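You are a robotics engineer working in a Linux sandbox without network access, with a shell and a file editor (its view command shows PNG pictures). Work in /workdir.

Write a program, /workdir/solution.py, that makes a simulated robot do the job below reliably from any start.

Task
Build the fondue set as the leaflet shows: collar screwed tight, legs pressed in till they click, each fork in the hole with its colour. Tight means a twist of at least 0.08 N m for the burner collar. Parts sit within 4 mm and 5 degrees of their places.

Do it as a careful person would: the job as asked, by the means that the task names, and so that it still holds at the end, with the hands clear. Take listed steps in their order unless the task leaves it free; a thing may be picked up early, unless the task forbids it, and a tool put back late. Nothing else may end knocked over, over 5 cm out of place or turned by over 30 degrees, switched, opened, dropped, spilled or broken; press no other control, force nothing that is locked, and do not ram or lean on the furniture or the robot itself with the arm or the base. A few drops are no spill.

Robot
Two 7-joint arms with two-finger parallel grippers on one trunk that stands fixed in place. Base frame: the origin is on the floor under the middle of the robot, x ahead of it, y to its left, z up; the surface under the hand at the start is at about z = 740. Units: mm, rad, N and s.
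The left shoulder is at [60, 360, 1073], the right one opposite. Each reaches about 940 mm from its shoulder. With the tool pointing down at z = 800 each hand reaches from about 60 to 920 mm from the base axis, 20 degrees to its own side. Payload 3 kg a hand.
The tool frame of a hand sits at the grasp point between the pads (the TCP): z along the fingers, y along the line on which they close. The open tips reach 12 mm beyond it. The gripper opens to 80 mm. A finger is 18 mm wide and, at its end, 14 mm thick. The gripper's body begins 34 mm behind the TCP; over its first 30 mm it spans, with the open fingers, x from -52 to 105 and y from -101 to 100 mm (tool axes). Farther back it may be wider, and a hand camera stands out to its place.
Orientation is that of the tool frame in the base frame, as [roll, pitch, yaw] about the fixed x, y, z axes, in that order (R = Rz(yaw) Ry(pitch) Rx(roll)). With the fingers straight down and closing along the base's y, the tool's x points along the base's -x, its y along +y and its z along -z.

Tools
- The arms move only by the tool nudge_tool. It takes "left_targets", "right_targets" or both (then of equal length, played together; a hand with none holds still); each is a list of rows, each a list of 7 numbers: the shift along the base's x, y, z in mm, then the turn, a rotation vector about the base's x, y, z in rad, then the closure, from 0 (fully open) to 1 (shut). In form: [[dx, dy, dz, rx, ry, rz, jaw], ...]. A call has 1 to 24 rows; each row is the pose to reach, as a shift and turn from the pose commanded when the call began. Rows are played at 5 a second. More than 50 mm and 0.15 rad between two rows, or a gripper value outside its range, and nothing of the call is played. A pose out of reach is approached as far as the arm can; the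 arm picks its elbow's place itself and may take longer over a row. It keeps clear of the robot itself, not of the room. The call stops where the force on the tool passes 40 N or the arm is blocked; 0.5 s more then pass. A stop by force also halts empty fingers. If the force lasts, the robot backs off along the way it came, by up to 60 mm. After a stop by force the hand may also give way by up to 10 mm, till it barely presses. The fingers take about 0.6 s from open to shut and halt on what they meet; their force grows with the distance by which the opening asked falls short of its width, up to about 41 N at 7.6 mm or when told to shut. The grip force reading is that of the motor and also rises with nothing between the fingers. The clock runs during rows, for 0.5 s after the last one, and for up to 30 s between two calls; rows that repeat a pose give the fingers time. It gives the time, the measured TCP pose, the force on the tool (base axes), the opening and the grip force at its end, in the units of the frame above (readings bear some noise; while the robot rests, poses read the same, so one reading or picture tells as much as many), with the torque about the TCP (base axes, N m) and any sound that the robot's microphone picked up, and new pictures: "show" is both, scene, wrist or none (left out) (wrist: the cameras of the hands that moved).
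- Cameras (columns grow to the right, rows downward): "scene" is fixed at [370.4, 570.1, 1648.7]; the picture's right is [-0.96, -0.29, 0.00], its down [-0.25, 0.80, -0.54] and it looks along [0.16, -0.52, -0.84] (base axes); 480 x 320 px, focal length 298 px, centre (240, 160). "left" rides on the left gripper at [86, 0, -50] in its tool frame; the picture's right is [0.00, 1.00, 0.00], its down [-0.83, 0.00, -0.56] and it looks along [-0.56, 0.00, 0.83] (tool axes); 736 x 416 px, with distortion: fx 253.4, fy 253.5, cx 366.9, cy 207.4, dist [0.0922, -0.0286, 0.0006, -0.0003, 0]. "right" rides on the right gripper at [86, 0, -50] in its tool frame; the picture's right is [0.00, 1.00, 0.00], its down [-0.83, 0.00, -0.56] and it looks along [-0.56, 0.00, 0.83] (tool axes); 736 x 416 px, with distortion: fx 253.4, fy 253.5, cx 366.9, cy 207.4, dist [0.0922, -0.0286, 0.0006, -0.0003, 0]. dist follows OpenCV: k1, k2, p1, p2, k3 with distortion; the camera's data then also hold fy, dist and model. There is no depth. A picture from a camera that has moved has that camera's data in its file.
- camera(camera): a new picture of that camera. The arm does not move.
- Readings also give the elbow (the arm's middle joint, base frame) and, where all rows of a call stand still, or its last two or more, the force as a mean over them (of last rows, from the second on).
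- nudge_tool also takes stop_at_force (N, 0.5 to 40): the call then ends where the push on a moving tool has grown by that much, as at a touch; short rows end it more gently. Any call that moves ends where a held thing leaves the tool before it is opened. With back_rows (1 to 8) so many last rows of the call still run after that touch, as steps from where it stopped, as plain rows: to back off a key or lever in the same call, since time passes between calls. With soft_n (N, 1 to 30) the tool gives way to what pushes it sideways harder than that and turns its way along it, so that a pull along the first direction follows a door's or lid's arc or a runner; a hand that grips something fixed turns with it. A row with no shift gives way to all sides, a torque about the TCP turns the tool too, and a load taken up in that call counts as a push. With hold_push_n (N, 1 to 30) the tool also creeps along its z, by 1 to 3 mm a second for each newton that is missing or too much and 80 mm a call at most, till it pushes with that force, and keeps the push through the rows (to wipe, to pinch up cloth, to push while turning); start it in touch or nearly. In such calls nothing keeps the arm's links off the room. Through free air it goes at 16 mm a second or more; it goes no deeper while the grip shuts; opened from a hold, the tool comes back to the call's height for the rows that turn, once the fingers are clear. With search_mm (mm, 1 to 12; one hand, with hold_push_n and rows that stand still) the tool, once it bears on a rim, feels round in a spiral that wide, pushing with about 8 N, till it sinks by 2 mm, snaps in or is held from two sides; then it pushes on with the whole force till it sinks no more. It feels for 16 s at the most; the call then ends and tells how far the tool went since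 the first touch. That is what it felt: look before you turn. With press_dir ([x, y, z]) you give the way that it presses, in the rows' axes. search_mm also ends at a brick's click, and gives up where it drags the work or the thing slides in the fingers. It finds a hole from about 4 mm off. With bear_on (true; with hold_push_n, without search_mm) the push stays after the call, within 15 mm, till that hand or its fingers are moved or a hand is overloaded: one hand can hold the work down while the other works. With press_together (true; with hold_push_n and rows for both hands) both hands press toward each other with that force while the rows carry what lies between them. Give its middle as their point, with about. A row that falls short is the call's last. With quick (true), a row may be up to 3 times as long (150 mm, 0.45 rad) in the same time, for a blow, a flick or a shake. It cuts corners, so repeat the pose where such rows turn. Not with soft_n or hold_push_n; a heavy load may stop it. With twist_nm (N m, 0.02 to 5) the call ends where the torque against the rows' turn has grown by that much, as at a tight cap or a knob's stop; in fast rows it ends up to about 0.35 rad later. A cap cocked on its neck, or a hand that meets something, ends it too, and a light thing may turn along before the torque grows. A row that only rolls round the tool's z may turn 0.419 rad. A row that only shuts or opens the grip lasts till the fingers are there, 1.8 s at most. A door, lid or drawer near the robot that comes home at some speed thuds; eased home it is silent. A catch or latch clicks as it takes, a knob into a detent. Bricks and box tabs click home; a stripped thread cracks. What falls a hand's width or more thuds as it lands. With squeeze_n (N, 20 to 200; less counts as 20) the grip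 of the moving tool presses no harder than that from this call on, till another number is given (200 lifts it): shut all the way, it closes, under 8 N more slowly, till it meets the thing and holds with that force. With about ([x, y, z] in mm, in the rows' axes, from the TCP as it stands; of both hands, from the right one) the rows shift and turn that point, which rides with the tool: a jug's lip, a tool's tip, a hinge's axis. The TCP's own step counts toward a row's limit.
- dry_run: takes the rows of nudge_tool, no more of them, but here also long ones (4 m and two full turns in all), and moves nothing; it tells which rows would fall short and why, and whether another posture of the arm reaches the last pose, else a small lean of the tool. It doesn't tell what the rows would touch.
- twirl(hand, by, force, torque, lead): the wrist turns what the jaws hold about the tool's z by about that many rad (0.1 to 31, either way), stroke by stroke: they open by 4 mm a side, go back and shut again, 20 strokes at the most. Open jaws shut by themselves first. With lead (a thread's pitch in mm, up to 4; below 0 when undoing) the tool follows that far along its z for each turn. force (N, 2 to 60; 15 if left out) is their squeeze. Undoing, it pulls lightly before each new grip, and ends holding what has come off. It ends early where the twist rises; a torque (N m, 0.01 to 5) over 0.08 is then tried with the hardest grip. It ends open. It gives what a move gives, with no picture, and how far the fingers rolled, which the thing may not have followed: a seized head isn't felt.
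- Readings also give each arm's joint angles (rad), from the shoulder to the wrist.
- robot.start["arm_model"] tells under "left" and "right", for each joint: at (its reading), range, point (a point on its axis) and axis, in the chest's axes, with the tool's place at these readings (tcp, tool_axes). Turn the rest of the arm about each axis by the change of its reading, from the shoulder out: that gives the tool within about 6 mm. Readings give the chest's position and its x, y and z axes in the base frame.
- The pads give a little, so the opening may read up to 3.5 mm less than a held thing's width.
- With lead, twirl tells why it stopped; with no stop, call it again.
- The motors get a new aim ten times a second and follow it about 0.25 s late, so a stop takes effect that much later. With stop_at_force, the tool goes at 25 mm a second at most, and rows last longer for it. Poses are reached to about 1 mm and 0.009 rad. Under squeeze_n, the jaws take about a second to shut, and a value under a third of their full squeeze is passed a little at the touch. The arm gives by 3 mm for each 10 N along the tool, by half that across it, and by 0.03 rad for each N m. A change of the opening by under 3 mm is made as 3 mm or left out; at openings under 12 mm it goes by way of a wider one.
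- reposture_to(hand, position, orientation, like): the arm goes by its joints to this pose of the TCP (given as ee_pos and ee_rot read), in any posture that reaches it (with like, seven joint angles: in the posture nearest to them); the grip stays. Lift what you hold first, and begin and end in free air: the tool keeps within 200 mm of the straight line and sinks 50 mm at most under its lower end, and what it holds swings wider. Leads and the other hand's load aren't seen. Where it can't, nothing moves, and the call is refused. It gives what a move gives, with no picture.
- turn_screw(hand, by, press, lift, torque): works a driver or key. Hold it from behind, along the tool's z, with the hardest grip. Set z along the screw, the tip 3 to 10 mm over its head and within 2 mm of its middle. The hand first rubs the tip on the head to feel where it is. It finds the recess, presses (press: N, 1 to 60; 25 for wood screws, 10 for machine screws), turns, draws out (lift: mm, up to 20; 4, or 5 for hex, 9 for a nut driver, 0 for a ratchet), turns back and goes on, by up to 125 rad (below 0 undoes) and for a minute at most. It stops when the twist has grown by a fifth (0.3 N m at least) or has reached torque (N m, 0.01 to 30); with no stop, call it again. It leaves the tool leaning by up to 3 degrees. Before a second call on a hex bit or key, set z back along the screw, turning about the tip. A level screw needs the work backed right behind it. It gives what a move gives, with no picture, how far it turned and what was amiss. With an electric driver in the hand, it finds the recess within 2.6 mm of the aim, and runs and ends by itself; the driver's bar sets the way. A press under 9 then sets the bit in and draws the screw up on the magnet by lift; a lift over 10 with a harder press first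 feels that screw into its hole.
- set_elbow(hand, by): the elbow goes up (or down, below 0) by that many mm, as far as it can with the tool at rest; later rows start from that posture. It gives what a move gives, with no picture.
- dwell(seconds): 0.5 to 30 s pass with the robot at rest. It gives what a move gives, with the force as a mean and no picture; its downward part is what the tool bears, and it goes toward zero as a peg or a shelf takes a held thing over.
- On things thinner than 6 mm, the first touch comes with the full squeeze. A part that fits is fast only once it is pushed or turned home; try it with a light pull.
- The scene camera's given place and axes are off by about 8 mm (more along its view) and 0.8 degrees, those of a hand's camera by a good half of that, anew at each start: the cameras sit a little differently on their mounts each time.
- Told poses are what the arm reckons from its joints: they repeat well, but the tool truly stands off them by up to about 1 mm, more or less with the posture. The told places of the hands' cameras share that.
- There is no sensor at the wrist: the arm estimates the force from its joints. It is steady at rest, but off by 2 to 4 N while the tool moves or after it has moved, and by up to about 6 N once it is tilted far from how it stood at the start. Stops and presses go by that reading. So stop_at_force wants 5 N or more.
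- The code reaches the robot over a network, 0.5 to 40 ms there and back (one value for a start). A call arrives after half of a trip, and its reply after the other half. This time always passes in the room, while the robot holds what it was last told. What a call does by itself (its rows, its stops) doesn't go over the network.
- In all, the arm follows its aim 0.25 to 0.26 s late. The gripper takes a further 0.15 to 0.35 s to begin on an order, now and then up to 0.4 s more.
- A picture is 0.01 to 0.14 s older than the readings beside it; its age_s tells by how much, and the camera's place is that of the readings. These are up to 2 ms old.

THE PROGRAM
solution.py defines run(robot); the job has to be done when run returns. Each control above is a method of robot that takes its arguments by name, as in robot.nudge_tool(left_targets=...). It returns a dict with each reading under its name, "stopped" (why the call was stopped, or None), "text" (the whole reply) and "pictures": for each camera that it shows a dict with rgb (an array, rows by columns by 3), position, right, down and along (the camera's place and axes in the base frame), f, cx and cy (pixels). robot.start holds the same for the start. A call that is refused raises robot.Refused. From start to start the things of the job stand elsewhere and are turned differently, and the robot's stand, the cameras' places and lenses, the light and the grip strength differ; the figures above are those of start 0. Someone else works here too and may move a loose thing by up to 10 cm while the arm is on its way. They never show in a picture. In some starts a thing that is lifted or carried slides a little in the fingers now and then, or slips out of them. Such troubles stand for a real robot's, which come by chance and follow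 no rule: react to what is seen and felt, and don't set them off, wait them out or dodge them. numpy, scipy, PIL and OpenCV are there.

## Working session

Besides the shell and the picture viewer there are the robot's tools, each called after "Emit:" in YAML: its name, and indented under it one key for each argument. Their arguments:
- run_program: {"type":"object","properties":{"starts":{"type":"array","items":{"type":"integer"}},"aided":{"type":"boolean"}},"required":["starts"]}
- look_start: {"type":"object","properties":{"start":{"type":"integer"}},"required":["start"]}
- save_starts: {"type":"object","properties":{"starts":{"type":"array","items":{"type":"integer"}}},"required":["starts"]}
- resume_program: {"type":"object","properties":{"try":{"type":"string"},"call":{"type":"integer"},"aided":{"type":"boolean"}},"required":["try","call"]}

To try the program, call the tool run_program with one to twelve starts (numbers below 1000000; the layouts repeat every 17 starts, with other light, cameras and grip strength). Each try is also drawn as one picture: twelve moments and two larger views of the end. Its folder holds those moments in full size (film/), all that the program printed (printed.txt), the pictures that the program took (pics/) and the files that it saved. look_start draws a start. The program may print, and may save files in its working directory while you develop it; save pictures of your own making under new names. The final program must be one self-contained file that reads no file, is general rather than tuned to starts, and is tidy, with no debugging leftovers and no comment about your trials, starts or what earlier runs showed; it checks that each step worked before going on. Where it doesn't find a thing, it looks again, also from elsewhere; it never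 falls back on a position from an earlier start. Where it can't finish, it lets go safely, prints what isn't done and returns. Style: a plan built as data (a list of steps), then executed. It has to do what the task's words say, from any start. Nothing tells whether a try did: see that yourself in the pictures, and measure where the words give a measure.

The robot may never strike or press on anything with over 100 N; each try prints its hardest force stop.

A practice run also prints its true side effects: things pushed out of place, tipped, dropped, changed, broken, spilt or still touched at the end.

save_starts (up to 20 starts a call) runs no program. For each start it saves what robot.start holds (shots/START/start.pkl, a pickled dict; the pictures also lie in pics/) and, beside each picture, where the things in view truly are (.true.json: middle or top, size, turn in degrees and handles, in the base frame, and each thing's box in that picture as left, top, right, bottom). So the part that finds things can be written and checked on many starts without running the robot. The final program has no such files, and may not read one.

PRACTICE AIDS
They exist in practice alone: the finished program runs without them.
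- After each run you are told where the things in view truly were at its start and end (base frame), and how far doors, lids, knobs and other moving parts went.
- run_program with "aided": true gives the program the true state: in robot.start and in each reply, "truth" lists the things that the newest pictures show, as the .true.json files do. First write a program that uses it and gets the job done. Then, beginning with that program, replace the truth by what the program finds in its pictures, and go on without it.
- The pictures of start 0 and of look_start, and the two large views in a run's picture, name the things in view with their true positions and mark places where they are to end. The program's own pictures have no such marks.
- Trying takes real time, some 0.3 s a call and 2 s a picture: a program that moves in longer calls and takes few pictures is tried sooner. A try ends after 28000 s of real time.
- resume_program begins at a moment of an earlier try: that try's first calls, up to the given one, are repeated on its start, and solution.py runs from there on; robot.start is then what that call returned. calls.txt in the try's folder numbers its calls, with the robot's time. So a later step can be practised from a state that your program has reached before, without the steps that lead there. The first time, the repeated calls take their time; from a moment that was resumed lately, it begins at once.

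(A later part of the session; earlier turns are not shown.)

```bash
cd /workdir; cat src/20_vision.py
```

```text
# -------------------------------------------------------------------------------------------- vision

# Each colour is a box in (brightness, redness, yellowness), all relative to the table's white.
COLOURS = {
    "black": ((0.0, -0.12, -0.15), (0.42, 0.16, 0.22)),
    "soot": ((0.0, -0.12, -0.15), (0.36, 0.07, 0.1)),
    "dim": ((0.0, -0.12, -0.15), (0.6, 0.16, 0.22)),
    "any": ((0, -1, -1), (9, 1, 1)),
    "light": ((0.4, -1, -1), (9, 1, 1)),
    "table": ((0.55, -0.04, -0.04), (9, 0.04, 0.05)),
    "white": ((0.7, -0.04, -0.04), (9, 0.05, 0.08)),
    "beige": ((0.25, -0.03, 0.025), (1.1, 0.06, 0.16)),
    "wood": ((0.35, 0.06, 0.1), (1.3, 0.2, 0.28)),
    "red": ((0.15, 0.27, 0.0), (1.2, 1, 0.36)),
    "yellow": ((0.4, -0.02, 0.22), (1.3, 0.15, 0.6)),
    "green": ((0.15, -1, 0.0), (1.2, -0.06, 0.4)),
    "blue": ((0.15, -1, -1), (1.2, 0.0, -0.1)),
    "purple": ((0.15, 0.07, -1), (1.2, 0.3, -0.04)),
}
COLOUR_BLUR = np.array([0.12, 0.025, 0.025], np.float32)
NEAREST = 35.0      # what is closer to a camera does not show properly


def resemblance(shades, colour):
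    low, high = np.array(COLOURS[colour], np.float32)
    outside = np.maximum(np.maximum(low - shades, shades - high), 0) / COLOUR_BLUR
    return np.exp(-(outside ** 2).sum(-1))


class View:
    """A picture of a hand camera, with the pose of that hand."""

    def __init__(self, picture, tool, mount, hand, robot_skin):
        self.tool, self.mount, self.hand, self.robot_skin = tool, mount, hand, robot_skin
        self.focal = np.array([picture["f"], picture.get("fy", picture["f"])], np.float32)
        self.centre = np.array([picture["cx"], picture["cy"]], np.float32)
        self.lens = [float(k) for k in picture.get("dist", np.zeros(5))]
        self.image = cv2.GaussianBlur(np.asarray(picture["rgb"], np.float32), (0, 0), 0.7)
        self.size = np.array(self.image.shape[1::-1])
        self.veil = None
        self.slack = np.array((0.4, 0.4, 0.4, 0.001, 0.001, 0.001))       # how far the camera may be off

    @property
    def camera(self):
        return self.tool @ self.mount

    @cached_property
    def shades(self):
        bright = self.image.mean(-1)
        tint = np.ptp(self.image, axis=-1) / (bright + 1)
        pale = (bright >= np.percentile(bright, 40)) & (bright > 50)
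        pale &= tint <= np.percentile(tint[pale], 25)
        red, green, blue = np.moveaxis(self.image / np.median(self.image[pale], 0), -1, 0)
        total = red + green + blue
        return np.stack([total / 3, (red - green) / (total + 0.1), ((red + green) / 2 - blue) / (total + 0.1)], -1)

    @cached_property
    def slopes(self):
        """Per pixel: the edge's direction as a doubled angle, scaled by how clear it is, and the slope of brightness."""
        dx, dy = (cv2.Sobel(self.image, cv2.CV_32F, *order) for order in ((1, 0), (0, 1)))
        xx, yy, xy = (cv2.GaussianBlur((a * b).sum(-1), (0, 0), 0.9) for a, b in ((dx, dx), (dy, dy), (dx, dy)))
        power = xx + yy + max(8 * np.median(xx + yy), 1500)
        return np.stack([(xx - yy) / power, 2 * xy / power, dx.sum(-1), dy.sum(-1)], -1)

    def project(self, points):
        """Pixels and depths of points, and which of them lie in the picture."""
        camera = self.camera.astype(points.dtype)
        x, y, depth = np.moveaxis((points - spot(camera)) @ camera[:3, :3], -1, 0)
        x, y = np.clip(np.stack([x, y]) / np.maximum(depth, 1), -2, 2)
        k1, k2, p1, p2, k3 = self.lens
        r2 = x * x + y * y
        gain = 1 + r2 * (k1 + r2 * (k2 + r2 * k3))
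        u = (x * gain + 2 * p1 * x * y + p2 * (r2 + 2 * x * x)) * self.focal[0] + self.centre[0]
        v = (y * gain + 2 * p2 * x * y + p1 * (r2 + 2 * y * y)) * self.focal[1] + self.centre[1]
        inside = (depth > 12) & (r2 < 3) & (u > 1) & (v > 1) & (u < self.size[0] - 2) & (v < self.size[1] - 2)
        return np.stack([u, v], -1), depth, inside

    def sample(self, layer, pixels):
        u, v = (np.clip(pixels[..., k] + 0.5, 0, self.size[k] - 1).astype(np.int32) for k in (0, 1))
        return layer[v, u]

    def hide_behind(self, clutter, allowance):
        """From now on, ignore what lies more than the allowance behind the robot or these surface points."""
        pixels, depth, inside = self.project(np.r_[self.robot_skin, clutter].astype(np.float32))
        self.veil = np.full(self.image.shape[:2], 1e4, np.float32)
        bands = (12, 45, 70, 110, 180, 300, 2000)
        for near, far in zip(bands, bands[1:]):
            chosen = inside & (depth >= near) & (depth < far)
            layer = np.full_like(self.veil, 1e4)
            np.minimum.at(layer, tuple(np.rint(pixels[chosen, ::-1]).astype(int).T), depth[chosen] + allowance)
            width = int(2.5 * self.focal[0] / max(near, 30)) * 2 + 1
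            self.veil = np.minimum(self.veil, cv2.erode(layer, np.ones((width, width), np.uint8)))

    def sight(self, points):
        pixels, depth, inside = self.project(points)
        return pixels, inside & (depth > NEAREST) & (depth < self.sample(self.veil, pixels))

    def trace(self, edges, poses):
        """Where edge points lie at these poses: in space, in the picture, their normals there, and if they show."""
        points, tangents = apply(poses, edges[:, :3]), rotate(poses, edges[:, 3:6])
        to_eye = spot(self.camera).astype(points.dtype) - points
        across, limb = np.cross(tangents, to_eye), edges[:, 9:10]
        ratio = np.minimum(limb / (length(across)[..., None] + 1e-3), 1)
        across = unit(across)
        points = points + limb * (across * np.sqrt(1 - ratio ** 2) + np.cross(across, tangents) * ratio)
        pixels, seen = self.sight(points)
        along = unit(self.project(points + tangents)[0] - pixels)
        seen &= ((rotate(poses, edges[:, 6:9]) * unit(to_eye)).sum(-1) >= 0.2 * length(edges[:, 6:9])) & (ratio[..., 0] < 0.8)
        return points, pixels, np.stack([-along[..., 1], along[..., 0]], -1), seen

    def blank_out(self, edges, pose):
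        """Takes the edges of a known thing out of the picture, so that nothing else is credited with them."""
        points, pixels, normals, seen = self.trace(edges, pose)
        along = normals[:, ::-1] * (4, -4) * self.focal / length(points - spot(self.camera))[:, None]
        cv2.polylines(self.slopes, np.rint(np.stack([pixels - along, pixels + along], 1)[seen]).astype(np.int32), False, 0, 3)

    def silhouette(self, colour):
        """Leaves nothing of the picture but the shapes that have this colour."""
        self.image = cv2.cvtColor(200 - 100 * resemblance(self.shades, colour), cv2.COLOR_GRAY2RGB)

    def edge_support(self, edges, poses):
        """For each pose: how clearly the picture bears the visible edges out (0 to 1), and the share that is visible."""
        _, pixels, normals, seen = self.trace(edges, poses.astype(np.float32))
        cos2, sin2, dx, dy = np.moveaxis(self.sample(self.slopes, pixels), -1, 0)
        nx, ny = np.moveaxis(normals, -1, 0)
        tones = edges[:, 10] * (edges[:, 10] != WIRE)
        support = np.maximum(cos2 * (nx * nx - ny * ny) + 2 * sin2 * nx * ny, 0) * (tones * (nx * dx + ny * dy) >= 0)
        return (support * seen).sum(-1) / (seen.sum(-1) + min(5, 0.05 * len(edges))), seen.mean(-1)

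    def colour_at(self, colour, points):
        """How well the colour at points agrees (0 to 1); what cannot be seen counts as fair."""
        pixels, seen = self.sight(points)
        return np.where(seen, resemblance(self.sample(self.shades, pixels), colour), 0.6)

    def find_edges(self, pixels, normals, tones, window):
        """Offsets along the normals to the edges that are really there, and how far each can be trusted."""
        steps = np.arange(-np.ceil(window) - 3.5, np.ceil(window) + 3.6, 0.5)
        probe = pixels[:, None] + steps[:, None] * normals[:, None]
        along = normals[:, None, ::-1] * (1, -1)
        profile = sum(cv2.remap(self.image, (probe + k * along).astype(np.float32), None, cv2.INTER_CUBIC) for k in (-1, 0, 1)) / 3
        rise, middle = profile[:, 6:-4] - profile[:, 4:-6], profile[:, 5:-5]
        ridge = np.sqrt(np.maximum(((middle - profile[:, :-10]) * (middle - profile[:, 10:])).sum(-1), 0))
        strength = np.where(tones[:, None] == WIRE, ridge, length(rise) * (tones[:, None] * rise.sum(-1) >= 0))
        before, here, after, steps = strength[:, :-2], strength[:, 1:-1], strength[:, 2:], steps[6:-6]
        peaks = np.where((here >= before) & (here > after), here, 0)
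        best = np.arange(len(pixels)), np.argmax(np.sqrt(peaks) * np.exp(-0.5 * (steps / window) ** 2), 1)
        fine = 0.25 * (before - after)[best] / np.minimum((before - 2 * here + after)[best], -1e-6)
        return steps[best[1]] + np.clip(fine, -0.5, 0.5), np.clip((peaks[best] - 2) / 10, 0, 1)


def twist(amounts):
    return shift(*np.moveaxis(amounts[..., :3], -1, 0)) @ turn(amounts[..., 3:])


@dataclass
class Guess:
    """A part's supposed pose, and how far it may be off along and about the axes of a frame."""
    kind: Kind
    pose: np.ndarray
    slack: tuple
    frame: np.ndarray = None
    change: np.ndarray = field(default_factory=lambda: np.zeros(6))
    veils: dict = field(default_factory=dict)       # the views that count for it, if not all, and what hides it in each
    merit: float = None                             # its likeness once it is fitted, unless it is out of sight

    def __post_init__(self):
        self.slack = np.array(self.slack, float)
        if self.frame is None:
            self.frame = shift(*apply(self.pose, [self.kind.middle])[0])

    def changed_by(self, change):
        return self.frame @ twist(change) @ inverse(self.frame) @ self.pose

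    @property
    def best(self):
        return self.changed_by(self.change)

    def refuted(self, least):
        return self.merit is not None and self.merit < least


def resting(mm, rad):
    return mm, mm, 0.3, 0.003, 0.003, rad


def home_in(views, guess, rounds=4, count=400):
    """Tries poses all over the guess's slack, then ever closer around the best one."""
    noise = np.random.default_rng(0).standard_normal((rounds, count, 6))
    noise[:, 0] = 0
    edges = guess.kind.edges[::1 + len(guess.kind.edges) // 160]
    for k in range(rounds):
        changes = guess.change + noise[k] * guess.slack * 0.45 ** k
        poses = guess.changed_by(changes)
        supports, shares = np.stack([view.edge_support(edges, poses) for view in views], 1)
        merit = (supports * shares).sum(0) / (shares.sum(0) + 0.05) - 0.004 * ((changes / guess.slack) ** 2).sum(1)
        guess.change = changes[np.argmax(merit)]


def adjust(views, guesses, windows=(2.5, 1.8, 1.3, 1.0), mount_slack=None):
    """Least squares on the edges, for the guesses and the cameras together.

    Each view may be a little off by itself; with mount_slack the views of a hand share one error. Returns the fitted mounts.
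    """
    cameras = [view.hand if mount_slack else view for view in views]
    slots = [len(guesses) + cameras.index(camera) for camera in cameras]
    mounts = [view.mount for view in views]
    state = np.array([guess.change for guess in guesses] + [np.zeros(6)] * len(views))
    stiffness = np.concatenate([guess.slack for guess in guesses] + [mount_slack or view.slack for view in views]) ** -2.0

    def effect(slopes, points, frame_):
        return np.c_[slopes @ frame_[:3, :3], np.cross(points - spot(frame_), slopes) @ frame_[:3, :3]]

    for window in np.repeat(windows, 2):
        normal, pull = np.diag(stiffness), -stiffness * state.ravel()
        for (view, slot), (index, guess) in product(zip(views, slots), enumerate(guesses)):
            if guess.veils and view not in guess.veils:
                continue
            view.veil = guess.veils.get(view, view.veil)
            *traced, seen = view.trace(guess.kind.edges, guess.best)
            points, pixels, normals = (column[seen] for column in traced)
            if not seen.any():
                continue
            zoom = np.clip(100 / length(points - spot(view.camera)), 1, 4)[:, None]
            offsets, trust = view.find_edges(pixels, normals * zoom, guess.kind.edges[seen, 10], window)
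            weights = trust / (1 + (offsets / (0.35 * window)) ** 2)
            slopes = ((view.project(points[:, None] + 0.1 * np.eye(3))[0] - pixels[:, None]) * normals[:, None]).sum(-1) / 0.1 / zoom
            rows = np.zeros((len(points),) + state.shape)
            rows[:, index] = effect(slopes, points, guess.frame @ shift(*guess.change[:3]))
            rows[:, slot] = -effect(slopes, points, view.camera)
            rows = rows.reshape(len(points), -1)
            normal += (rows.T * weights) @ rows
            pull += rows.T @ (weights * offsets)
        state = state + np.linalg.solve(normal, pull).reshape(state.shape)
        for guess, change in zip(guesses, state):
            guess.change = change
        for view, mount, slot in zip(views, mounts, slots):
            view.mount = mount @ twist(state[slot])
    fitted = [view.mount for view in views]
    for view, mount in zip(views, mounts):
        view.mount = mount
    return fitted


@contextmanager
def remounted(views, mounts):
    """Lets the views have other mounts for a while."""
    former = [view.mount for view in views]
    for view, mount in zip(views, mounts):
        view.mount = mount
    yield
    for view, mount in zip(views, former):
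        view.mount = mount


def likeness(views, kind, poses, close=False):
    """How well the views agree with the part at each pose (0 to 1); near and full views count most.

    In close views, with the hand's shadow on it, colour counts for less and a glimpse of the part will do.
    """
    total = weight = seen = 0
    for view in views:
        support, share = view.edge_support(kind.edges, poses)
        colours = [view.colour_at(colour, apply(poses, points)).mean(-1) for colour, points in kind.swatches]
        tint = 0.7 + 0.3 * np.mean(colours, 0) if close else 0.2 + 0.4 * np.mean(colours, 0) + 0.4 * np.min(colours, 0)
        worth = (share * 300 / length(spot(view.camera) - apply(poses, [kind.middle])[..., 0, :])) ** 2
        total, weight, seen = total + worth * support * tint, weight + worth, np.maximum(seen, share)
    return total / (weight + 1e-9) * np.minimum(1, seen / (0.05 if close else 0.55))


def best_apart(kind, poses, merits, count):
    """Indices of the best poses, leaving out those that lie where a better one does."""
    corners = apply(poses, kind.middle + np.outer((-0.5, 0.5), Z if kind.folds == 0 else X) * kind.radius * (kind.folds < 2))
    left, chosen = np.argsort(-merits), []
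    while len(left) and len(chosen) < count:
        chosen.append(left[0])
        left = left[length(corners[left] - corners[left[0]]).max(-1) > 15]
    return chosen


def sweep(view, kind, rest, low, high, count):
    """The likeliest poses of a part that lies like rest within a rectangle, judged from one view."""
    marks = [(colour, point) for colour, points in kind.swatches for point in apply(rest, points)]
    anchor = spot(rest) if kind.hub else marks[0][1]
    gap = 2.5 if kind.hub else max(2.5, kind.radius / 60)
    grid = np.stack(np.meshgrid(*(np.arange(a, b, gap) for a, b in zip(low, high)), anchor[2]), -1).reshape(-1, 3)
    grid = grid[length(grid - spot(view.camera)) < 520].astype(np.float32)
    if kind.hub:
        hub, grid = np.concatenate(kind.outlines[:kind.hub], dtype=np.float32), grid[view.project(grid)[2]]
        for samples, keep in ((10, 3000), (100, 100)):
            support, share = view.edge_support(hub[::1 + len(hub) // samples], shift(*(grid - anchor).T) @ rest)
            grid = grid[np.argsort(-support * np.minimum(share, 0.6))[:keep]]
    else:
        grid = grid[view.colour_at(marks[0][0], grid) > 0.65]
    swing = kind.swing / kind.folds if kind.folds else np.pi * (lean(rest) > 0.1)
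    arm = length(apply(rest, kind.edges[:, :3])[:, :2] - anchor[:2]).max()
    turns = turn(Z, np.linspace(-swing, swing, int(swing * arm / gap) + 1, endpoint=False))
    places, yaws = np.divmod(np.arange(len(grid) * len(turns)), len(turns))
    flaws = np.zeros(len(places))
    for colour, point in marks:
        flaws += 1 - view.colour_at(colour, grid[places] + np.float32(rotate(turns, [point - anchor])[:, 0])[yaws])
        keep = flaws <= max(0.8, np.median(flaws)) if len(flaws) > 15000 else slice(None)
        places, yaws, flaws = places[keep], yaws[keep], flaws[keep]
    poses = shift(*grid[places].T) @ (turns @ shift(*-anchor) @ rest)[yaws]
    on_table = ((spot(poses)[:, :2] > low) & (spot(poses)[:, :2] < high)).all(1)
    poses, colours = poses[on_table], np.maximum(1 - 1.5 * flaws[on_table] / len(marks), 0)
    if not len(poses):
        return []
    for samples, keep in ((20, 600), (160, 200)):
        support, share = view.edge_support(kind.edges[::1 + len(kind.edges) // samples], poses)
        merits = support * np.minimum(share / 0.4, 1) * colours
        order = np.argsort(-merits)[:keep]
        poses, colours, merits = poses[order], colours[order], merits[order]
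    return [poses[k] for k in best_apart(kind, poses, merits, count)]


def search(views, kind, rest, low, high, count):
    """Up to count (likeness, pose) pairs for a part within a rectangle, the best first."""
    poses = np.array([pose for view in views for pose in sweep(view, kind, rest, low, high, count + 1)])
    found = []
    for k in best_apart(kind, poses, likeness(views, kind, poses), count + 3) if len(poses) else ():
        guess = Guess(kind, poses[k], resting(3, 3 / kind.radius))
        near = [view for view in views if view.edge_support(kind.edges, poses[k])[1] > 0.15]
        if near:
            home_in(near, guess, 2, 150)
            adjust(near, [guess], windows=(2, 1.2))
            found.append(guess.best)
    if not found:
        return []
    merits = likeness(views, kind, np.array(found))
    return [(merits[k], found[k]) for k in best_apart(kind, np.array(found), merits, count)]


def table_outline(views, height):
    """The low and high corner of the table's top, from where its colour shows."""
    xs, ys = np.arange(100.0, 1300, 5), np.arange(-1100.0, 1100, 5)
    grid = np.stack(np.meshgrid(xs, ys, height, indexing="ij"), -1)[:, :, 0]
    votes = np.zeros(grid.shape[:2])
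    for view in views:
        pixels, seen = view.sight(grid)
        pale = resemblance(view.sample(view.shades, pixels), "table")
        votes += seen * (pale - 0.4) / length(grid - spot(view.camera)) ** 3
    top = cv2.morphologyEx((votes > 0).astype(np.uint8), cv2.MORPH_OPEN, np.ones((7, 7), np.uint8))
    _, labels, stats, _ = cv2.connectedComponentsWithStats(top)
    top = labels == 1 + np.argmax(stats[1:, cv2.CC_STAT_AREA])
    columns = top[:, top.any(0)]
    front, back = np.percentile(columns.argmax(0), 25), np.percentile(len(xs) - 1 - columns[::-1].argmax(0), 40)
    return np.array([xs[int(front)], ys[top.any(0)][0]]), np.array([xs[int(back)], ys[top.any(0)][-1]])


def calibrate(close, far, board_poses):
    """Fits the board and the cameras' mounts to the close views, from each first guess, and then to the far views too.

    Returns (likeness, board, mounts).
    """
    def fitted(views, pose, windows):
        guess = Guess(BOARD, pose, (20, 20, 10, 0.001, 0.001, 0.1))
        mounts = adjust(views, [guess], windows, (8, 8, 15, 0.02, 0.02, 0.02))
        with remounted(views, mounts):
            return likeness(views, BOARD, guess.best), guess.best, {view.hand: view.mount for view in views}

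    _, pose, mounts = max((fitted(close, pose, (14, 12, 10, 8, 6, 4, 3, 2)) for pose in board_poses), key=lambda result: result[0])
    with remounted(close + far, [mounts[view.hand] for view in close + far]):
        return fitted(close + far, pose, (8, 6, 5, 4, 3, 2, 1.5, 1))
```

```bash
cd /workdir; cat src/30_arm.py src/40_scene.py
```

```text
# ---------------------------------------------------------------------------------------------- arms

FULL_OPENING, SHUT = 80.0, 1.2
TRUNK_FRONT = 200.0
GIVE = 0.5          # of the arm under a push, in mm for each N
FINGER = np.concatenate([box_skin((-9, 0, -6), (9, 14, 12), 3.6), box_skin((-10, 2, -34), (10, 14, -10), 5)])
FINGER[:, 1] *= 1 + (12 - FINGER[:, 2]) / 58
PALM = np.concatenate([
    box_skin((-21, -101, -107), (21, 101, -34), 7), box_skin((-22, -95, -140), (22, 95, -107), 12),
    box_skin((-52, -16, -80), (-21, 16, -36), 6), box_skin((73, -15, -78), (107, 15, -48), 6),
    np.concatenate([box_skin((x, -5, -112 + x / 2), (x + 10, 5, -96 + x / 2)) for x in range(21, 72, 10)])])
# Balls that stand for the arm: a joint, how far back from it along the link, how far aside along its axis, the radius.
LINK_BALLS = np.array([
    (6, 50, 0, 47), (6, 100, 0, 48), (6, 145, 0, 48),
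    (5, 0, 0, 56), (5, 0, 45, 56), (5, 0, 82, 53), (5, 60, 70, 52), (5, 120, 60, 52), (5, 180, 35, 58), (5, 240, 5, 60), (5, 300, 0, 60),
    (3, 0, -55, 60), (3, 0, 0, 60), (3, 0, 55, 60), (2, 20, 0, 62), (2, 110, 0, 62), (2, 200, 0, 62)])
LINK_RADII = LINK_BALLS[:, 3].astype(float)
BALL = unit(box_skin((-1, -1, -1), (1, 1, 1), 0.25))


def hand_skin(opening):
    finger = FINGER + (0, opening / 2, 0)
    return np.r_[finger, finger * (1, -1, 1), PALM]


class Arm:
    """One arm: its readings, its kinematics and the calls that move it."""

    def __init__(self, robot, name, readings):
        self.robot, self.name, self.readings = robot, name, readings
        model = robot.start["arm_model"][name]
        chest = shift(*robot.start["chest position"])
        chest[:3, :3] = np.transpose(robot.start["chest axes"])
        self.points, self.axes = apply(chest, model["point"]), unit(rotate(chest, model["axis"]))
        self.zero, (self.low, self.high) = np.array(model["at"], float), np.transpose(model["range"])
        self.tool_at_zero = chest @ shift(*model["tcp"])
        self.tool_at_zero[:3, :3] = Rotation.from_matrix(chest[:3, :3] @ np.transpose(model["tool_axes"])).as_matrix()
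        self.outward = np.sign(self.axes[6] @ self.tool_at_zero[:3, 2])      # the way in which the roll axes point
        self.shoulder = self.points[0]
        self.side = np.sign(self.shoulder[1])
        picture = robot.start["pictures"][name]
        camera = shift(*picture["position"])
        camera[:3, :3] = Rotation.from_matrix(np.transpose([picture[key] for key in ("right", "down", "along")])).as_matrix()
        self.mount = inverse(self.pose) @ camera
        self.jaw = 0.0
        self.held = self.grip = None        # the thing in the hand, and the tool's pose in that thing's frame
        self.span, self.sounds = 0.0, ""    # the opening with which it was gripped, and what has been heard since

    def reading(self, key):
        return np.array(self.readings[f"{self.name}_{key}"], float)

    @property
    def pose(self):
        pose = shift(*self.reading("ee_pos"))
        pose[:3, :3] = Rotation.from_euler("xyz", self.reading("ee_rot")).as_matrix()
        return pose

    @property
    def joints(self):
        return self.reading("joint angles")

    @property
    def opening(self):
        return float(self.reading("opening"))

    def chain(self, joints):
        """For a stack of postures: a point on each joint's axis, the axes, and the tool's pose."""
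        motion, points, axes = np.eye(4), [], []
        for point, axis, angles in zip(self.points, self.axes, (joints - self.zero).T):
            motion = motion @ shift(*point) @ turn(axis, angles) @ shift(*-point)
            points.append(apply(motion, [point])[:, 0])
            axes.append(rotate(motion, [axis])[:, 0])
        return np.stack(points, 1), np.stack(axes, 1), motion @ self.tool_at_zero

    def links(self, joints):
        """Centres of the balls (LINK_RADII) that stand for the arm behind the gripper."""
        points, axes, _ = self.chain(joints)
        joint, back, aside, _ = LINK_BALLS.T
        return points[:, joint] - self.outward * back[:, None] * axes[:, joint - joint % 2] + aside[:, None] * axes[:, joint]

    def skin(self):
        balls = self.links(self.joints[None])[0, :, None] + LINK_RADII[:, None, None] * BALL
        return np.r_[apply(self.pose, hand_skin(self.opening)), balls.reshape(-1, 3)]

    def track(self, poses, joints, rounds=10):
        """Postures near the given ones for a stack of tool poses, and their leeway to the joints' limits (< 0: out of reach)."""
        low, high = np.maximum(self.low, [-9, -9, -9, 0.5, -9, -9, -9]), self.high
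        for k in range(rounds):
            points, axes, tool = self.chain(joints)
            miss = np.c_[(spot(poses) - spot(tool)) / 300, turn_between(tool, poses)][..., None]
            jacobian = np.concatenate([np.cross(axes, spot(tool)[:, None] - points) / 300, axes], -1).swapaxes(1, 2)
            ease = 0.5 * (np.exp((low - joints) / 0.3) - np.exp((joints - high) / 0.3)) - joints * (0, 0, 0.25, 0, 0.02, 0, 0)
            ease = (np.clip(ease, -0.3, 0.3) * (k < rounds - 4))[..., None]
            gram = jacobian @ jacobian.swapaxes(1, 2) + 1e-3 * np.eye(6)
            step = (ease + jacobian.swapaxes(1, 2) @ np.linalg.solve(gram, miss - jacobian @ ease))[..., 0]
            joints = np.clip(joints + step / np.maximum(1, length(step) / 0.6)[:, None], low - 0.3, high + 0.3)
        return joints, np.where(length(miss[..., 0]) < 0.01, np.minimum(joints - low, high - joints).min(1), -1)

    def solve(self, poses):
        """The easiest posture for each of a stack of tool poses, and its leeway."""
        away = spot(poses) - 150 * poses[:, :3, 2] - self.shoulder
        best, leeway = np.zeros((len(poses), 7)), np.full(len(poses), -2.0)
        for roll in (0.0, 1.5, -1.5):
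            todo = np.flatnonzero((leeway < 0.3) & (length(away) < 825) & ((roll == 0) | (poses[:, 2, 2] > -0.9)))
            if not len(todo):
                continue
            joints = np.tile([0.0, 0.2, 0.0, 1.9, roll, 0.9, (self.low[6] + self.high[6]) / 2], (len(todo), 1))
            joints[:, 0] = np.arctan2(away[todo, 1], away[todo, 0]) * self.outward
            joints[:, 6] += heading(inverse(self.chain(joints)[2]) @ poses[todo]) * self.outward
            joints, found = self.track(poses[todo], joints, 20)
            better = found > leeway[todo] + 0.1
            best[todo[better]], leeway[todo[better]] = joints[better], found[better]
        return best, leeway

    def finds_held_at(self, pose):
        self.held.pose, self.grip = pose, inverse(pose) @ self.pose

    def rows(self, poses, jaw=None):
        start = self.pose
        closure = np.full(len(poses), self.jaw if jaw is None else jaw)
        return np.c_[spot(poses) - spot(start), turn_between(start, poses), closure].tolist()

    def call(self, control, **arguments):
        try:
            reply = getattr(self.robot, control)(**arguments)
        except self.robot.Refused as refusal:
            raise Refusal(f"the {self.name} arm declined: {refusal}") from refusal
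        self.readings.update(reply)
        self.sounds += str(reply.get("heard", ""))
        if self.held:
            self.held.pose = self.pose @ inverse(self.grip)
            if "left the tool" in reply["text"]:
                self.stay(5)        # the fingers may catch it again
            if self.jaw == 1 and self.opening < max(self.span - 4, SHUT):
                self.held.lost, self.held = True, None
                raise Trouble("it slipped out of the fingers")
        if "leant on" in reply["text"]:
            raise Trouble(f"the {self.name} arm touched something")
        return reply

    def play(self, poses, **options):
        """Moves through the poses, one row each unless that is too long; returns the reply of the last call made."""
        poses = np.concatenate([glide(start, end, 46, eased=False) for start, end in zip([self.pose, *poses], poses)])
        for some in np.array_split(poses, -(-len(poses) // 21)):
            reply = self.call("nudge_tool", **{f"{self.name}_targets": self.rows(some)}, **options)
            if reply["stopped"] or length(spot(self.pose) - spot(some[-1])) > 15:
                break
        return reply

    def is_at(self, pose, mm, rad):
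        return length(spot(self.pose) - spot(pose)) < mm and length(turn_between(self.pose, pose)) < rad

    def reaches(self, poses, mm, rad):
        """Moves through free air; tells whether the hand has come that close to the last pose."""
        stopped = self.play(poses)["stopped"]
        if stopped:
            raise Trouble(f"the {self.name} arm was stopped: {stopped}")
        return self.is_at(poses[-1], mm, rad)

    def move(self, goal, pace=25.0):
        """Moves along a straight line and makes sure that the hand has arrived."""
        if not any(self.reaches(np.r_[glide(self.pose, goal, pace), [goal]], mm, rad) for mm, rad in ((2.5, 0.025), (6, 0.05))):
            raise Trouble(f"the {self.name} arm fell short")

    def feel(self, goal, force=8.0, pace=4.0):
        """Moves slowly toward the goal; tells whether something was met."""
        return bool(self.play(glide(self.pose, goal, pace, eased=False), stop_at_force=force)["stopped"])

    def stay(self, rows, **options):
        return self.call("nudge_tool", **{f"{self.name}_targets": [[0, 0, 0, 0, 0, 0, self.jaw]] * rows}, **options)

    def ease_off(self):
        """Takes back a downward push."""
        for _ in range(3):
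            push = self.reading("ft_force")[2]
            if push > 4:
                self.play(raised(self.pose, GIVE * push * np.array([0.5, 1, 1])))

    def set_opening(self, opening, **options):
        self.jaw = float(np.clip(1 - opening / FULL_OPENING, 0, 1))
        return self.stay(3, **options)

    def take_posture(self, joints):
        """Moves the elbow while the tool stays about where it is; the arm may decline."""
        with suppress(Refusal):
            self.call("reposture_to", hand=self.name, position=self.reading("ee_pos").tolist(),
                      orientation=self.reading("ee_rot").tolist(), like=joints.tolist())


def paced(distance, angle, pace, eased=True):
    """Shares of a way, one for each row, such that no row is longer than pace."""
    count = int(np.ceil(max(distance / pace, angle / (0.003 * max(pace, 20)), 1e-3))) + 2 * eased
    middles = np.arange(count) + 0.5
    steps = np.minimum(1, np.minimum(middles, count - middles) / 2) if eased else np.ones(count)
    return np.cumsum(steps) / steps.sum()


def glide(start, goal, pace, eased=True):
    """Rows along the straight line between two poses."""
    offset, rotation = spot(goal) - spot(start), turn_between(start, goal)
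    shares = paced(length(offset), length(rotation), pace, eased)
    return shift(*(spot(start) + shares[:, None] * offset).T) @ turn(rotation, shares) @ shift(*-spot(start)) @ start


# --------------------------------------------------------------------------------------------- scene

@dataclass(eq=False)
class Thing:
    kind: Kind
    pose: np.ndarray
    seat: np.ndarray = None         # once it is built in: its pose in the board's frame
    lost: bool = False              # it has fallen or been moved, and pose is only where it last was
    doubts: int = 0                 # how often a close look has failed to make it out
    places: list = field(default_factory=list)      # the poses from which it was taken and for which it was meant
    tried: list = field(default_factory=list)       # the arms and grips that have gone for it

    @property
    def cloud(self):
        return apply(self.pose, self.kind.skin)

    @property
    def centre(self):
        return apply(self.pose, [self.kind.middle])[0]

    @property
    def toppled(self):
        return self.kind in TUMBLED and lean(self.pose) > 0.6


class Scene:
    """The robot, the table and what is known of the things on it."""

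    def __init__(self, robot):
        readings = dict(robot.start)
        self.robot = robot
        self.arms = [Arm(robot, name, readings) for name in ("left", "right")]
        self.level = TABLE_LEVEL
        self.floor = TABLE_LEVEL + 130      # the hands stay above this until the things are known
        self.low, self.high = np.array([300.0, -690.0]), np.array([900.0, 700.0])
        self.things, self.board = [], None

    def partner(self, arm):
        return self.arms[arm is self.arms[0]]

    def built(self, *kinds):
        names = [kind.name for kind in kinds]
        return [thing for thing in self.things if thing.seat is not None and (not kinds or thing.kind.name in names)]

    def loose(self, kind):
        return [thing for thing in self.things if thing.seat is None and thing.kind is kind]

    def lost(self):
        return [thing for thing in self.things if thing.lost]

    def others(self, *things):
        return [thing for thing in self.things if thing not in things]

    def place_board(self, pose):
        for thing in self.built():
            thing.pose = pose @ thing.seat

    def set_seat(self, thing, seat):
        """Notes that a thing is built in, or with None that it is not. The board's edges under built things do not show."""
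        thing.seat, bare = seat, np.ones(len(BOARD.edges), bool)
        for part in self.built()[1:]:
            bare &= cKDTree(apply(part.seat, part.kind.skin)).query(BOARD.edges[:, :3])[0] > 5
        self.board.kind = replace(BOARD, outlines=[BOARD.edges[bare]], hub=0)
        self.place_board(self.board.pose)

    def look(self, arm):
        picture = self.robot.camera(camera=arm.name)["pictures"][arm.name]
        skin = np.concatenate([each.skin() for each in self.arms])
        return View(picture, arm.pose, arm.mount, arm.name, skin[length(skin - spot(arm.pose @ arm.mount)) > 45])

    def expose(self, views, *things, allowance=10.0):
        """Prepares views for a look at these things: all the others may hide them."""
        clutter = np.concatenate([np.zeros((0, 3))] + [thing.cloud for thing in self.others(*things)])
        for view in views:
            view.hide_behind(clutter, allowance)

    def fit(self, views, guess, *things):
        """Improves and judges a guess about these things, if enough of them shows; returns the guess."""
        self.expose(views, *things)
        if max(view.edge_support(guess.kind.edges, guess.pose)[1] for view in views) >= 0.05:
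            guess.veils = {view: view.veil for view in views}
            home_in(views, guess)
            with remounted(views, adjust(views, [guess])):
                guess.merit = likeness(views, guess.kind, guess.best, close=True)
        return guess


class Room:
    """What one arm has to keep clear of."""

    def __init__(self, scene, arm, things, mind_partner=True):
        self.scene, self.arm = scene, arm
        self.trees = [(cKDTree(np.concatenate([thing.cloud for thing in things])), 0)] if things else []
        if mind_partner:
            self.trees.append((cKDTree(scene.partner(arm).skin()), 45))

    def distances(self, points, far):
        """From each point to the table, the walls beside and behind it and the things, but far at the most."""
        x, y, z = np.moveaxis(points, -1, 0)
        gaps = np.minimum(np.minimum(z - self.scene.floor, far), np.minimum(y - self.scene.low[1], self.scene.high[0] - x))
        for tree, berth in self.trees:
            near = ((points > tree.mins - far - berth) & (points < tree.maxes + far + berth)).all(-1)
            gaps[near] = np.minimum(gaps[near], tree.query(points[near], distance_upper_bound=far + berth)[0] - berth)
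        return gaps

    def gaps(self, poses, joints, skin, far):
        """The least clearance of the hand's skin and of the arm at each pose."""
        points = apply(poses, skin)
        hand = np.minimum(self.distances(points, far), points[..., 0] - TRUNK_FRONT).min(-1)
        links = self.distances(self.arm.links(joints), far + 80) - LINK_RADII - 9
        return np.minimum(hand, links.min(-1))


# -------------------------------------------------------------------------------------------- travel

def moving_skin(arm):
    skin = hand_skin(arm.opening)[::2]
    return np.r_[skin, apply(inverse(arm.grip), arm.held.kind.skin)] if arm.held else skin


def crossing(arm, start, start_joints, end, end_joints, pace, straight):
    """Rows that turn the tool as the joints would, on a straight line or else on the joints' own arc."""
    offset = spot(end) - spot(start)
    swing = max(np.abs(end_joints - start_joints).max(), length(turn_between(start, end)))
    shares = np.r_[0, paced(1.3 * length(offset), 1.2 * swing, pace)][:, None]
    joints = start_joints + shares * (end_joints - start_joints)
    poses = arm.chain(joints)[2]
    errors = [np.r_[spot(want) - spot(got), turn_between(got, want)] for want, got in ((start, poses[0]), (end, poses[-1]))]
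    errors = (1 - shares) * errors[0] + shares * errors[1]
    places = spot(start) + shares * offset if straight else spot(poses) + errors[:, :3]
    poses = turn(errors[:, 3:]) @ poses
    poses[:, :3, 3] = places
    return poses[1:], joints[1:]


def route(room, goal, posture):
    """The lowest way up, across and down to a goal that keeps its distance: poses, and a posture for each."""
    arm = room.arm
    start, skin = arm.pose, moving_skin(arm)
    margin, pace = (20, 28) if arm.held else (35, 44)
    ends, postures = np.array([start, goal]), np.array([arm.joints, posture])
    allowed = np.minimum(room.gaps(ends, postures, skin, 10), 10) - 2
    best, widest = None, 6
    heights = spot(ends)[:, 2]
    sags = (1, 0.5, 0) if arm.held and np.ptp(heights) > 60 else (0,)
    for rise, sag, (straight, pull) in product((0, 30, 65, 110, 170, 240), sags, ((True, 0), (False, 0), (False, 0.15))):
        vias = ends.copy()
        vias[:, :2, 3] += pull * (arm.shoulder[:2] + (420, 0) - spot(ends)[:, :2])
        vias[:, 2, 3] = heights.max() + rise + sag * (heights - heights.max())
        tops, leeway = arm.track(vias, postures)
        if leeway.min() < 0.02:
            continue
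        up, down = glide(start, vias[0], pace), glide(vias[1], goal, pace)
        rising, sinking = np.linspace(postures[0], tops[0], len(up)), np.linspace(tops[1], posture, len(down))
        across, joints = crossing(arm, vias[0], tops[0], vias[1], tops[1], pace, straight)
        joints, leeway = arm.track(across, joints)
        gap = room.gaps(across, joints, skin, margin).min() if leeway.min() >= 0.02 else 0
        if gap > widest and (np.array([room.gaps(*way, skin, 10).min() for way in ((up, rising), (down, sinking))]) >= allowed).all():
            best, widest = (np.r_[up, across, down], np.r_[rising, joints, sinking]), gap
            if gap >= margin - 1:
                break
    if best is None:
        raise Trouble(f"the {arm.name} arm finds no way")
    return best


def mend_posture(room, planned):
    """Brings the elbow back to where it was planned, if there is room for the swing that this gives the tool."""
    arm, skin = room.arm, moving_skin(room.arm)
    planned = arm.track(arm.pose[None], planned[None], 4)[0][0]
    if np.abs(arm.joints - planned).max() > 0.25:
        points = apply(arm.chain(np.linspace(arm.joints, planned, 7))[2], skin)
        if length(points - points[0]).max() < room.gaps(arm.pose[None], arm.joints[None], skin, 45)[0] - 8:
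            arm.take_posture(planned)
    return np.abs(arm.joints - planned).max() < 0.5


def travel(scene, arm, goal, posture=None):
    """Takes the hand, with what it holds, to a pose in free air. Where the arm strays from the plan, it plans anew."""
    if posture is None:
        posture = arm.solve(goal[None])[0][0]
    room = Room(scene, arm, scene.others(arm.held))
    for _ in range(4):
        poses, postures = route(room, goal, posture)
        swing = np.cumsum(np.abs(np.diff(postures, axis=0)).max(1))
        *stretches, last = np.array_split(np.arange(len(poses)), np.searchsorted(swing, np.arange(0.6, swing[-1] - 0.15, 0.6)) + 1)
        if all(arm.reaches(poses[rows], 12, 0.1) and mend_posture(room, postures[rows[-1]]) for rows in stretches if len(rows)):
            if arm.reaches(np.r_[poses[last], [goal]], 12, 0.1):
                break
    if length(spot(goal) - spot(arm.pose)) > 20:
        raise Trouble(f"the {arm.name} arm fell short")
    mend_posture(room, posture)
    if not arm.is_at(goal, 2.5, 0.025):
        arm.move(goal, 10)


def park(scene, arm):
    home = shift(370, max(620 * arm.side, scene.low[1] + 190), scene.level + 360) @ DOWN
    if length(spot(arm.pose) - spot(home)) > 20:
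        travel(scene, arm, home)


def from_eye(arm, eyes, azimuths, tilts):
    """Tool poses that put the camera at the eyes; at tilt 0 the fingers point down, below 0 the camera looks up more."""
    return shift(*np.moveaxis(np.asarray(eyes, float), -1, 0)) @ turn(Z, azimuths) @ turn(Y, tilts) @ DOWN @ shift(*-spot(arm.mount))


def look_at(scene, arm, point, earlier=(), distances=(150, 210, 280, 360), elevation=0.6):
    """A view of a point from as near as the arm can get, if possible at right angles to the earlier views."""
    azimuth, slope, distance = (grid.ravel() for grid in np.meshgrid(np.arange(24) * np.pi / 12, (0.4, 0.6, 0.85, 1.15), distances))
    sights = np.c_[np.cos(slope) * np.cos(azimuth), np.cos(slope) * np.sin(azimuth), -np.sin(slope)]
    eyes = point - distance[:, None] * sights
    room, skin = Room(scene, arm, scene.others(arm.held)), moving_skin(arm) if arm.held else hand_skin(FULL_OPENING)
    rays = point - np.linspace(45, distance, 50).T[..., None] * sights[:, None]
    costs = distance / 200 + np.abs(slope - elevation) + 5.0 * (room.distances(rays, 9).min(-1) < 9)
    for view in earlier:
        costs += 2.5 * (unit(sights[:, :2]) @ unit((point - spot(view.camera))[:2])) ** 2
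    index, swing, tilt = (grid.ravel() for grid in np.meshgrid(np.arange(len(eyes)), (0, 0.6, -0.6), (0.2, 0, -0.35, -0.7)))
    tools = from_eye(arm, eyes[index], azimuth[index] + swing, tilt)
    x, y, depth = (sights[index, None] @ (tools @ arm.mount)[:, :3, :3])[:, 0].T
    costs = costs[index] + 0.4 * np.abs(swing) + 0.3 * np.abs(tilt) + 0.5 * np.abs(y / depth)
    framed = (np.abs(x) < 0.9 * depth) & (y > -0.5 * depth) & (y < 0.25 * depth) & (length(spot(tools) - arm.shoulder) < 950)
    order = np.flatnonzero(framed)[np.argsort(costs[framed])]
    for some in np.array_split(order, len(order) // 60 + 1):
        joints, leeway = arm.solve(tools[some])
        for tool, posture in zip(tools[some][leeway > 0.2], joints[leeway > 0.2]):
            if room.gaps(tool[None], posture[None], skin, 25)[0] >= 25:
                with suppress(Trouble):
                    travel(scene, arm, tool, posture)
                    if arm.jaw > 0.1 and not arm.held:
                        arm.set_opening(FULL_OPENING)       # gets the fingers out of the picture's middle
                    return scene.look(arm)
    raise Refusal(f"the {arm.name} camera cannot get a view")


# -------------------------------------------------------------------------------------------- survey

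ABSENT = 0.2        # a part with less likeness than this is not there
LIKELY = 0.3        # the least likeness that is worth a closer look
PRESENT = 0.42      # the least likeness, in close views, of a part that is where it should be
SURE = 0.5          # the likeness at which a part that is searched for needs no second look
INVENTORY = [(POT, 1), (RING, 1), (RAIL, 1), (BOWL, 3), (LEAFLET, 1), (FULL_BLOCK, 1), *((kind, 1) for kind in FORKS.values()),
             (CUP, 1), (BURNER, 1), (COLLAR, 1), (SNUFFER, 1)]


def nearest_arm(scene, point):
    arm = min(scene.arms, key=lambda each: length(point - each.shoulder))
    park(scene, scene.partner(arm))
    return arm


def sweep_table(scene, aside=0):
    """Views of the whole table."""
    views = []
    for arm, (inner, outer) in zip(scene.arms, ((90, 400), (-200, -540))):
        park(scene, scene.partner(arm))
        for x, y, tilt in ((430, inner, 0.25), (590, inner, 0.03), (590, outer, 0.03), (430, outer, 0.25)):
            eye = x + abs(aside) / 2, max(y + aside, scene.low[1] + 150), scene.level + 315
            travel(scene, arm, from_eye(arm, eye, 0, tilt))
            views.append(scene.look(arm))
    scene.expose(views)
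    return views


def calibrate_cameras(scene, rough, far):
    """Looks at the board from all sides with both cameras; tells whether the views agree on it."""
    views = []
    for arm in scene.arms[::-1]:
        park(scene, scene.partner(arm))
        target = spot(rough) + (-20, 40 * arm.side, 0)
        azimuth = np.arctan2(*(target - arm.shoulder)[1::-1])
        for swing, tilt, distance in ((0, -0.35, 280), (-1.2, 0, 250), (0, 0.3, 250), (1.2, 0, 250)):
            tool = from_eye(arm, target, azimuth + swing * arm.side, tilt)
            tool = shift(*-distance * (tool @ arm.mount)[:3, 2]) @ tool
            tool = raised(tool, max(0, scene.floor + 35 - spot(tool)[2]))
            if arm.solve(tool[None])[1][0] > 0.1:
                travel(scene, arm, tool)
                views.append(scene.look(arm))
    scene.expose(views)
    merit, pose, mounts = calibrate(views, far, [rough, rough @ turn(Z, np.pi)])
    if merit > 0.45:
        for arm in scene.arms:
            arm.mount = mounts[arm.name]
        scene.board = Thing(BOARD, pose, np.eye(4))
        scene.things.append(scene.board)
        scene.level = spot(pose)[2] - BOARD_TOP
    return scene.board is not None


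def find(scene, views, kind, count):
    """The poses of count parts of a kind; where the views leave doubt, it takes closer ones and adds them."""
    rest, low, high = raised(kind.rest, scene.level), scene.low + (5, 30), scene.high - 30
    for attempt in range(3):
        scene.expose(views)
        found = search(views, kind, rest, low, high, count + 1)
        merits = [merit for merit, _ in found] + [0] * (count + 1)
        if merits[count - 1] > max(SURE - 0.06 * attempt, merits[count] * (1.1 - 0.05 * attempt)):
            return [pose for _, pose in found[:count]]
        for merit, pose in found[count - 1:] if merits[count - 1] > LIKELY else ():
            if merit > merits[count - 1] - 0.1:
                point = apply(pose, [kind.middle])[0]
                views.append(look_at(scene, nearest_arm(scene, point), point, views[-1:] * attempt, (250, 320, 400), 1.0))
        if merits[count - 1] <= LIKELY:
            views += sweep_table(scene, (70, -70, 35)[attempt])
    raise Trouble(f"the {kind.name} cannot be found")


def survey(scene):
    """Calibrates the cameras and finds everything on the table."""
    for aside in (0, 70, -70):
        views = sweep_table(scene, aside)
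        low, high = table_outline(views, scene.level)
        if any(calibrate_cameras(scene, pose, views) for _, pose in search(views, BOARD, raised(BOARD.rest, scene.level), low, high, 2)):
            break
    else:
        raise Trouble("the board cannot be found")
    for view in views:
        view.mount = next(arm.mount for arm in scene.arms if arm.name == view.hand)
    scene.low, scene.high = table_outline(views, scene.level)
    for kind, count in INVENTORY:
        for pose in find(scene, views, kind, count):
            if kind is FULL_BLOCK:
                scene.things += [Thing(LEG_BLOCK, pose)] + [Thing(LEG, pose @ hole) for hole in BLOCK_HOLES]
            else:
                scene.things.append(Thing(kind, pose))
    racks = np.array([scene.loose(kind)[0].pose for kind in FORKS.values()]) @ inverse(FORK_IN_RACK)
    scene.things.append(Thing(FORK_RACK, shift(*np.median(spot(racks), 0)) @ turn(Z, np.median(heading(racks)))))
    scene.floor = scene.level
```

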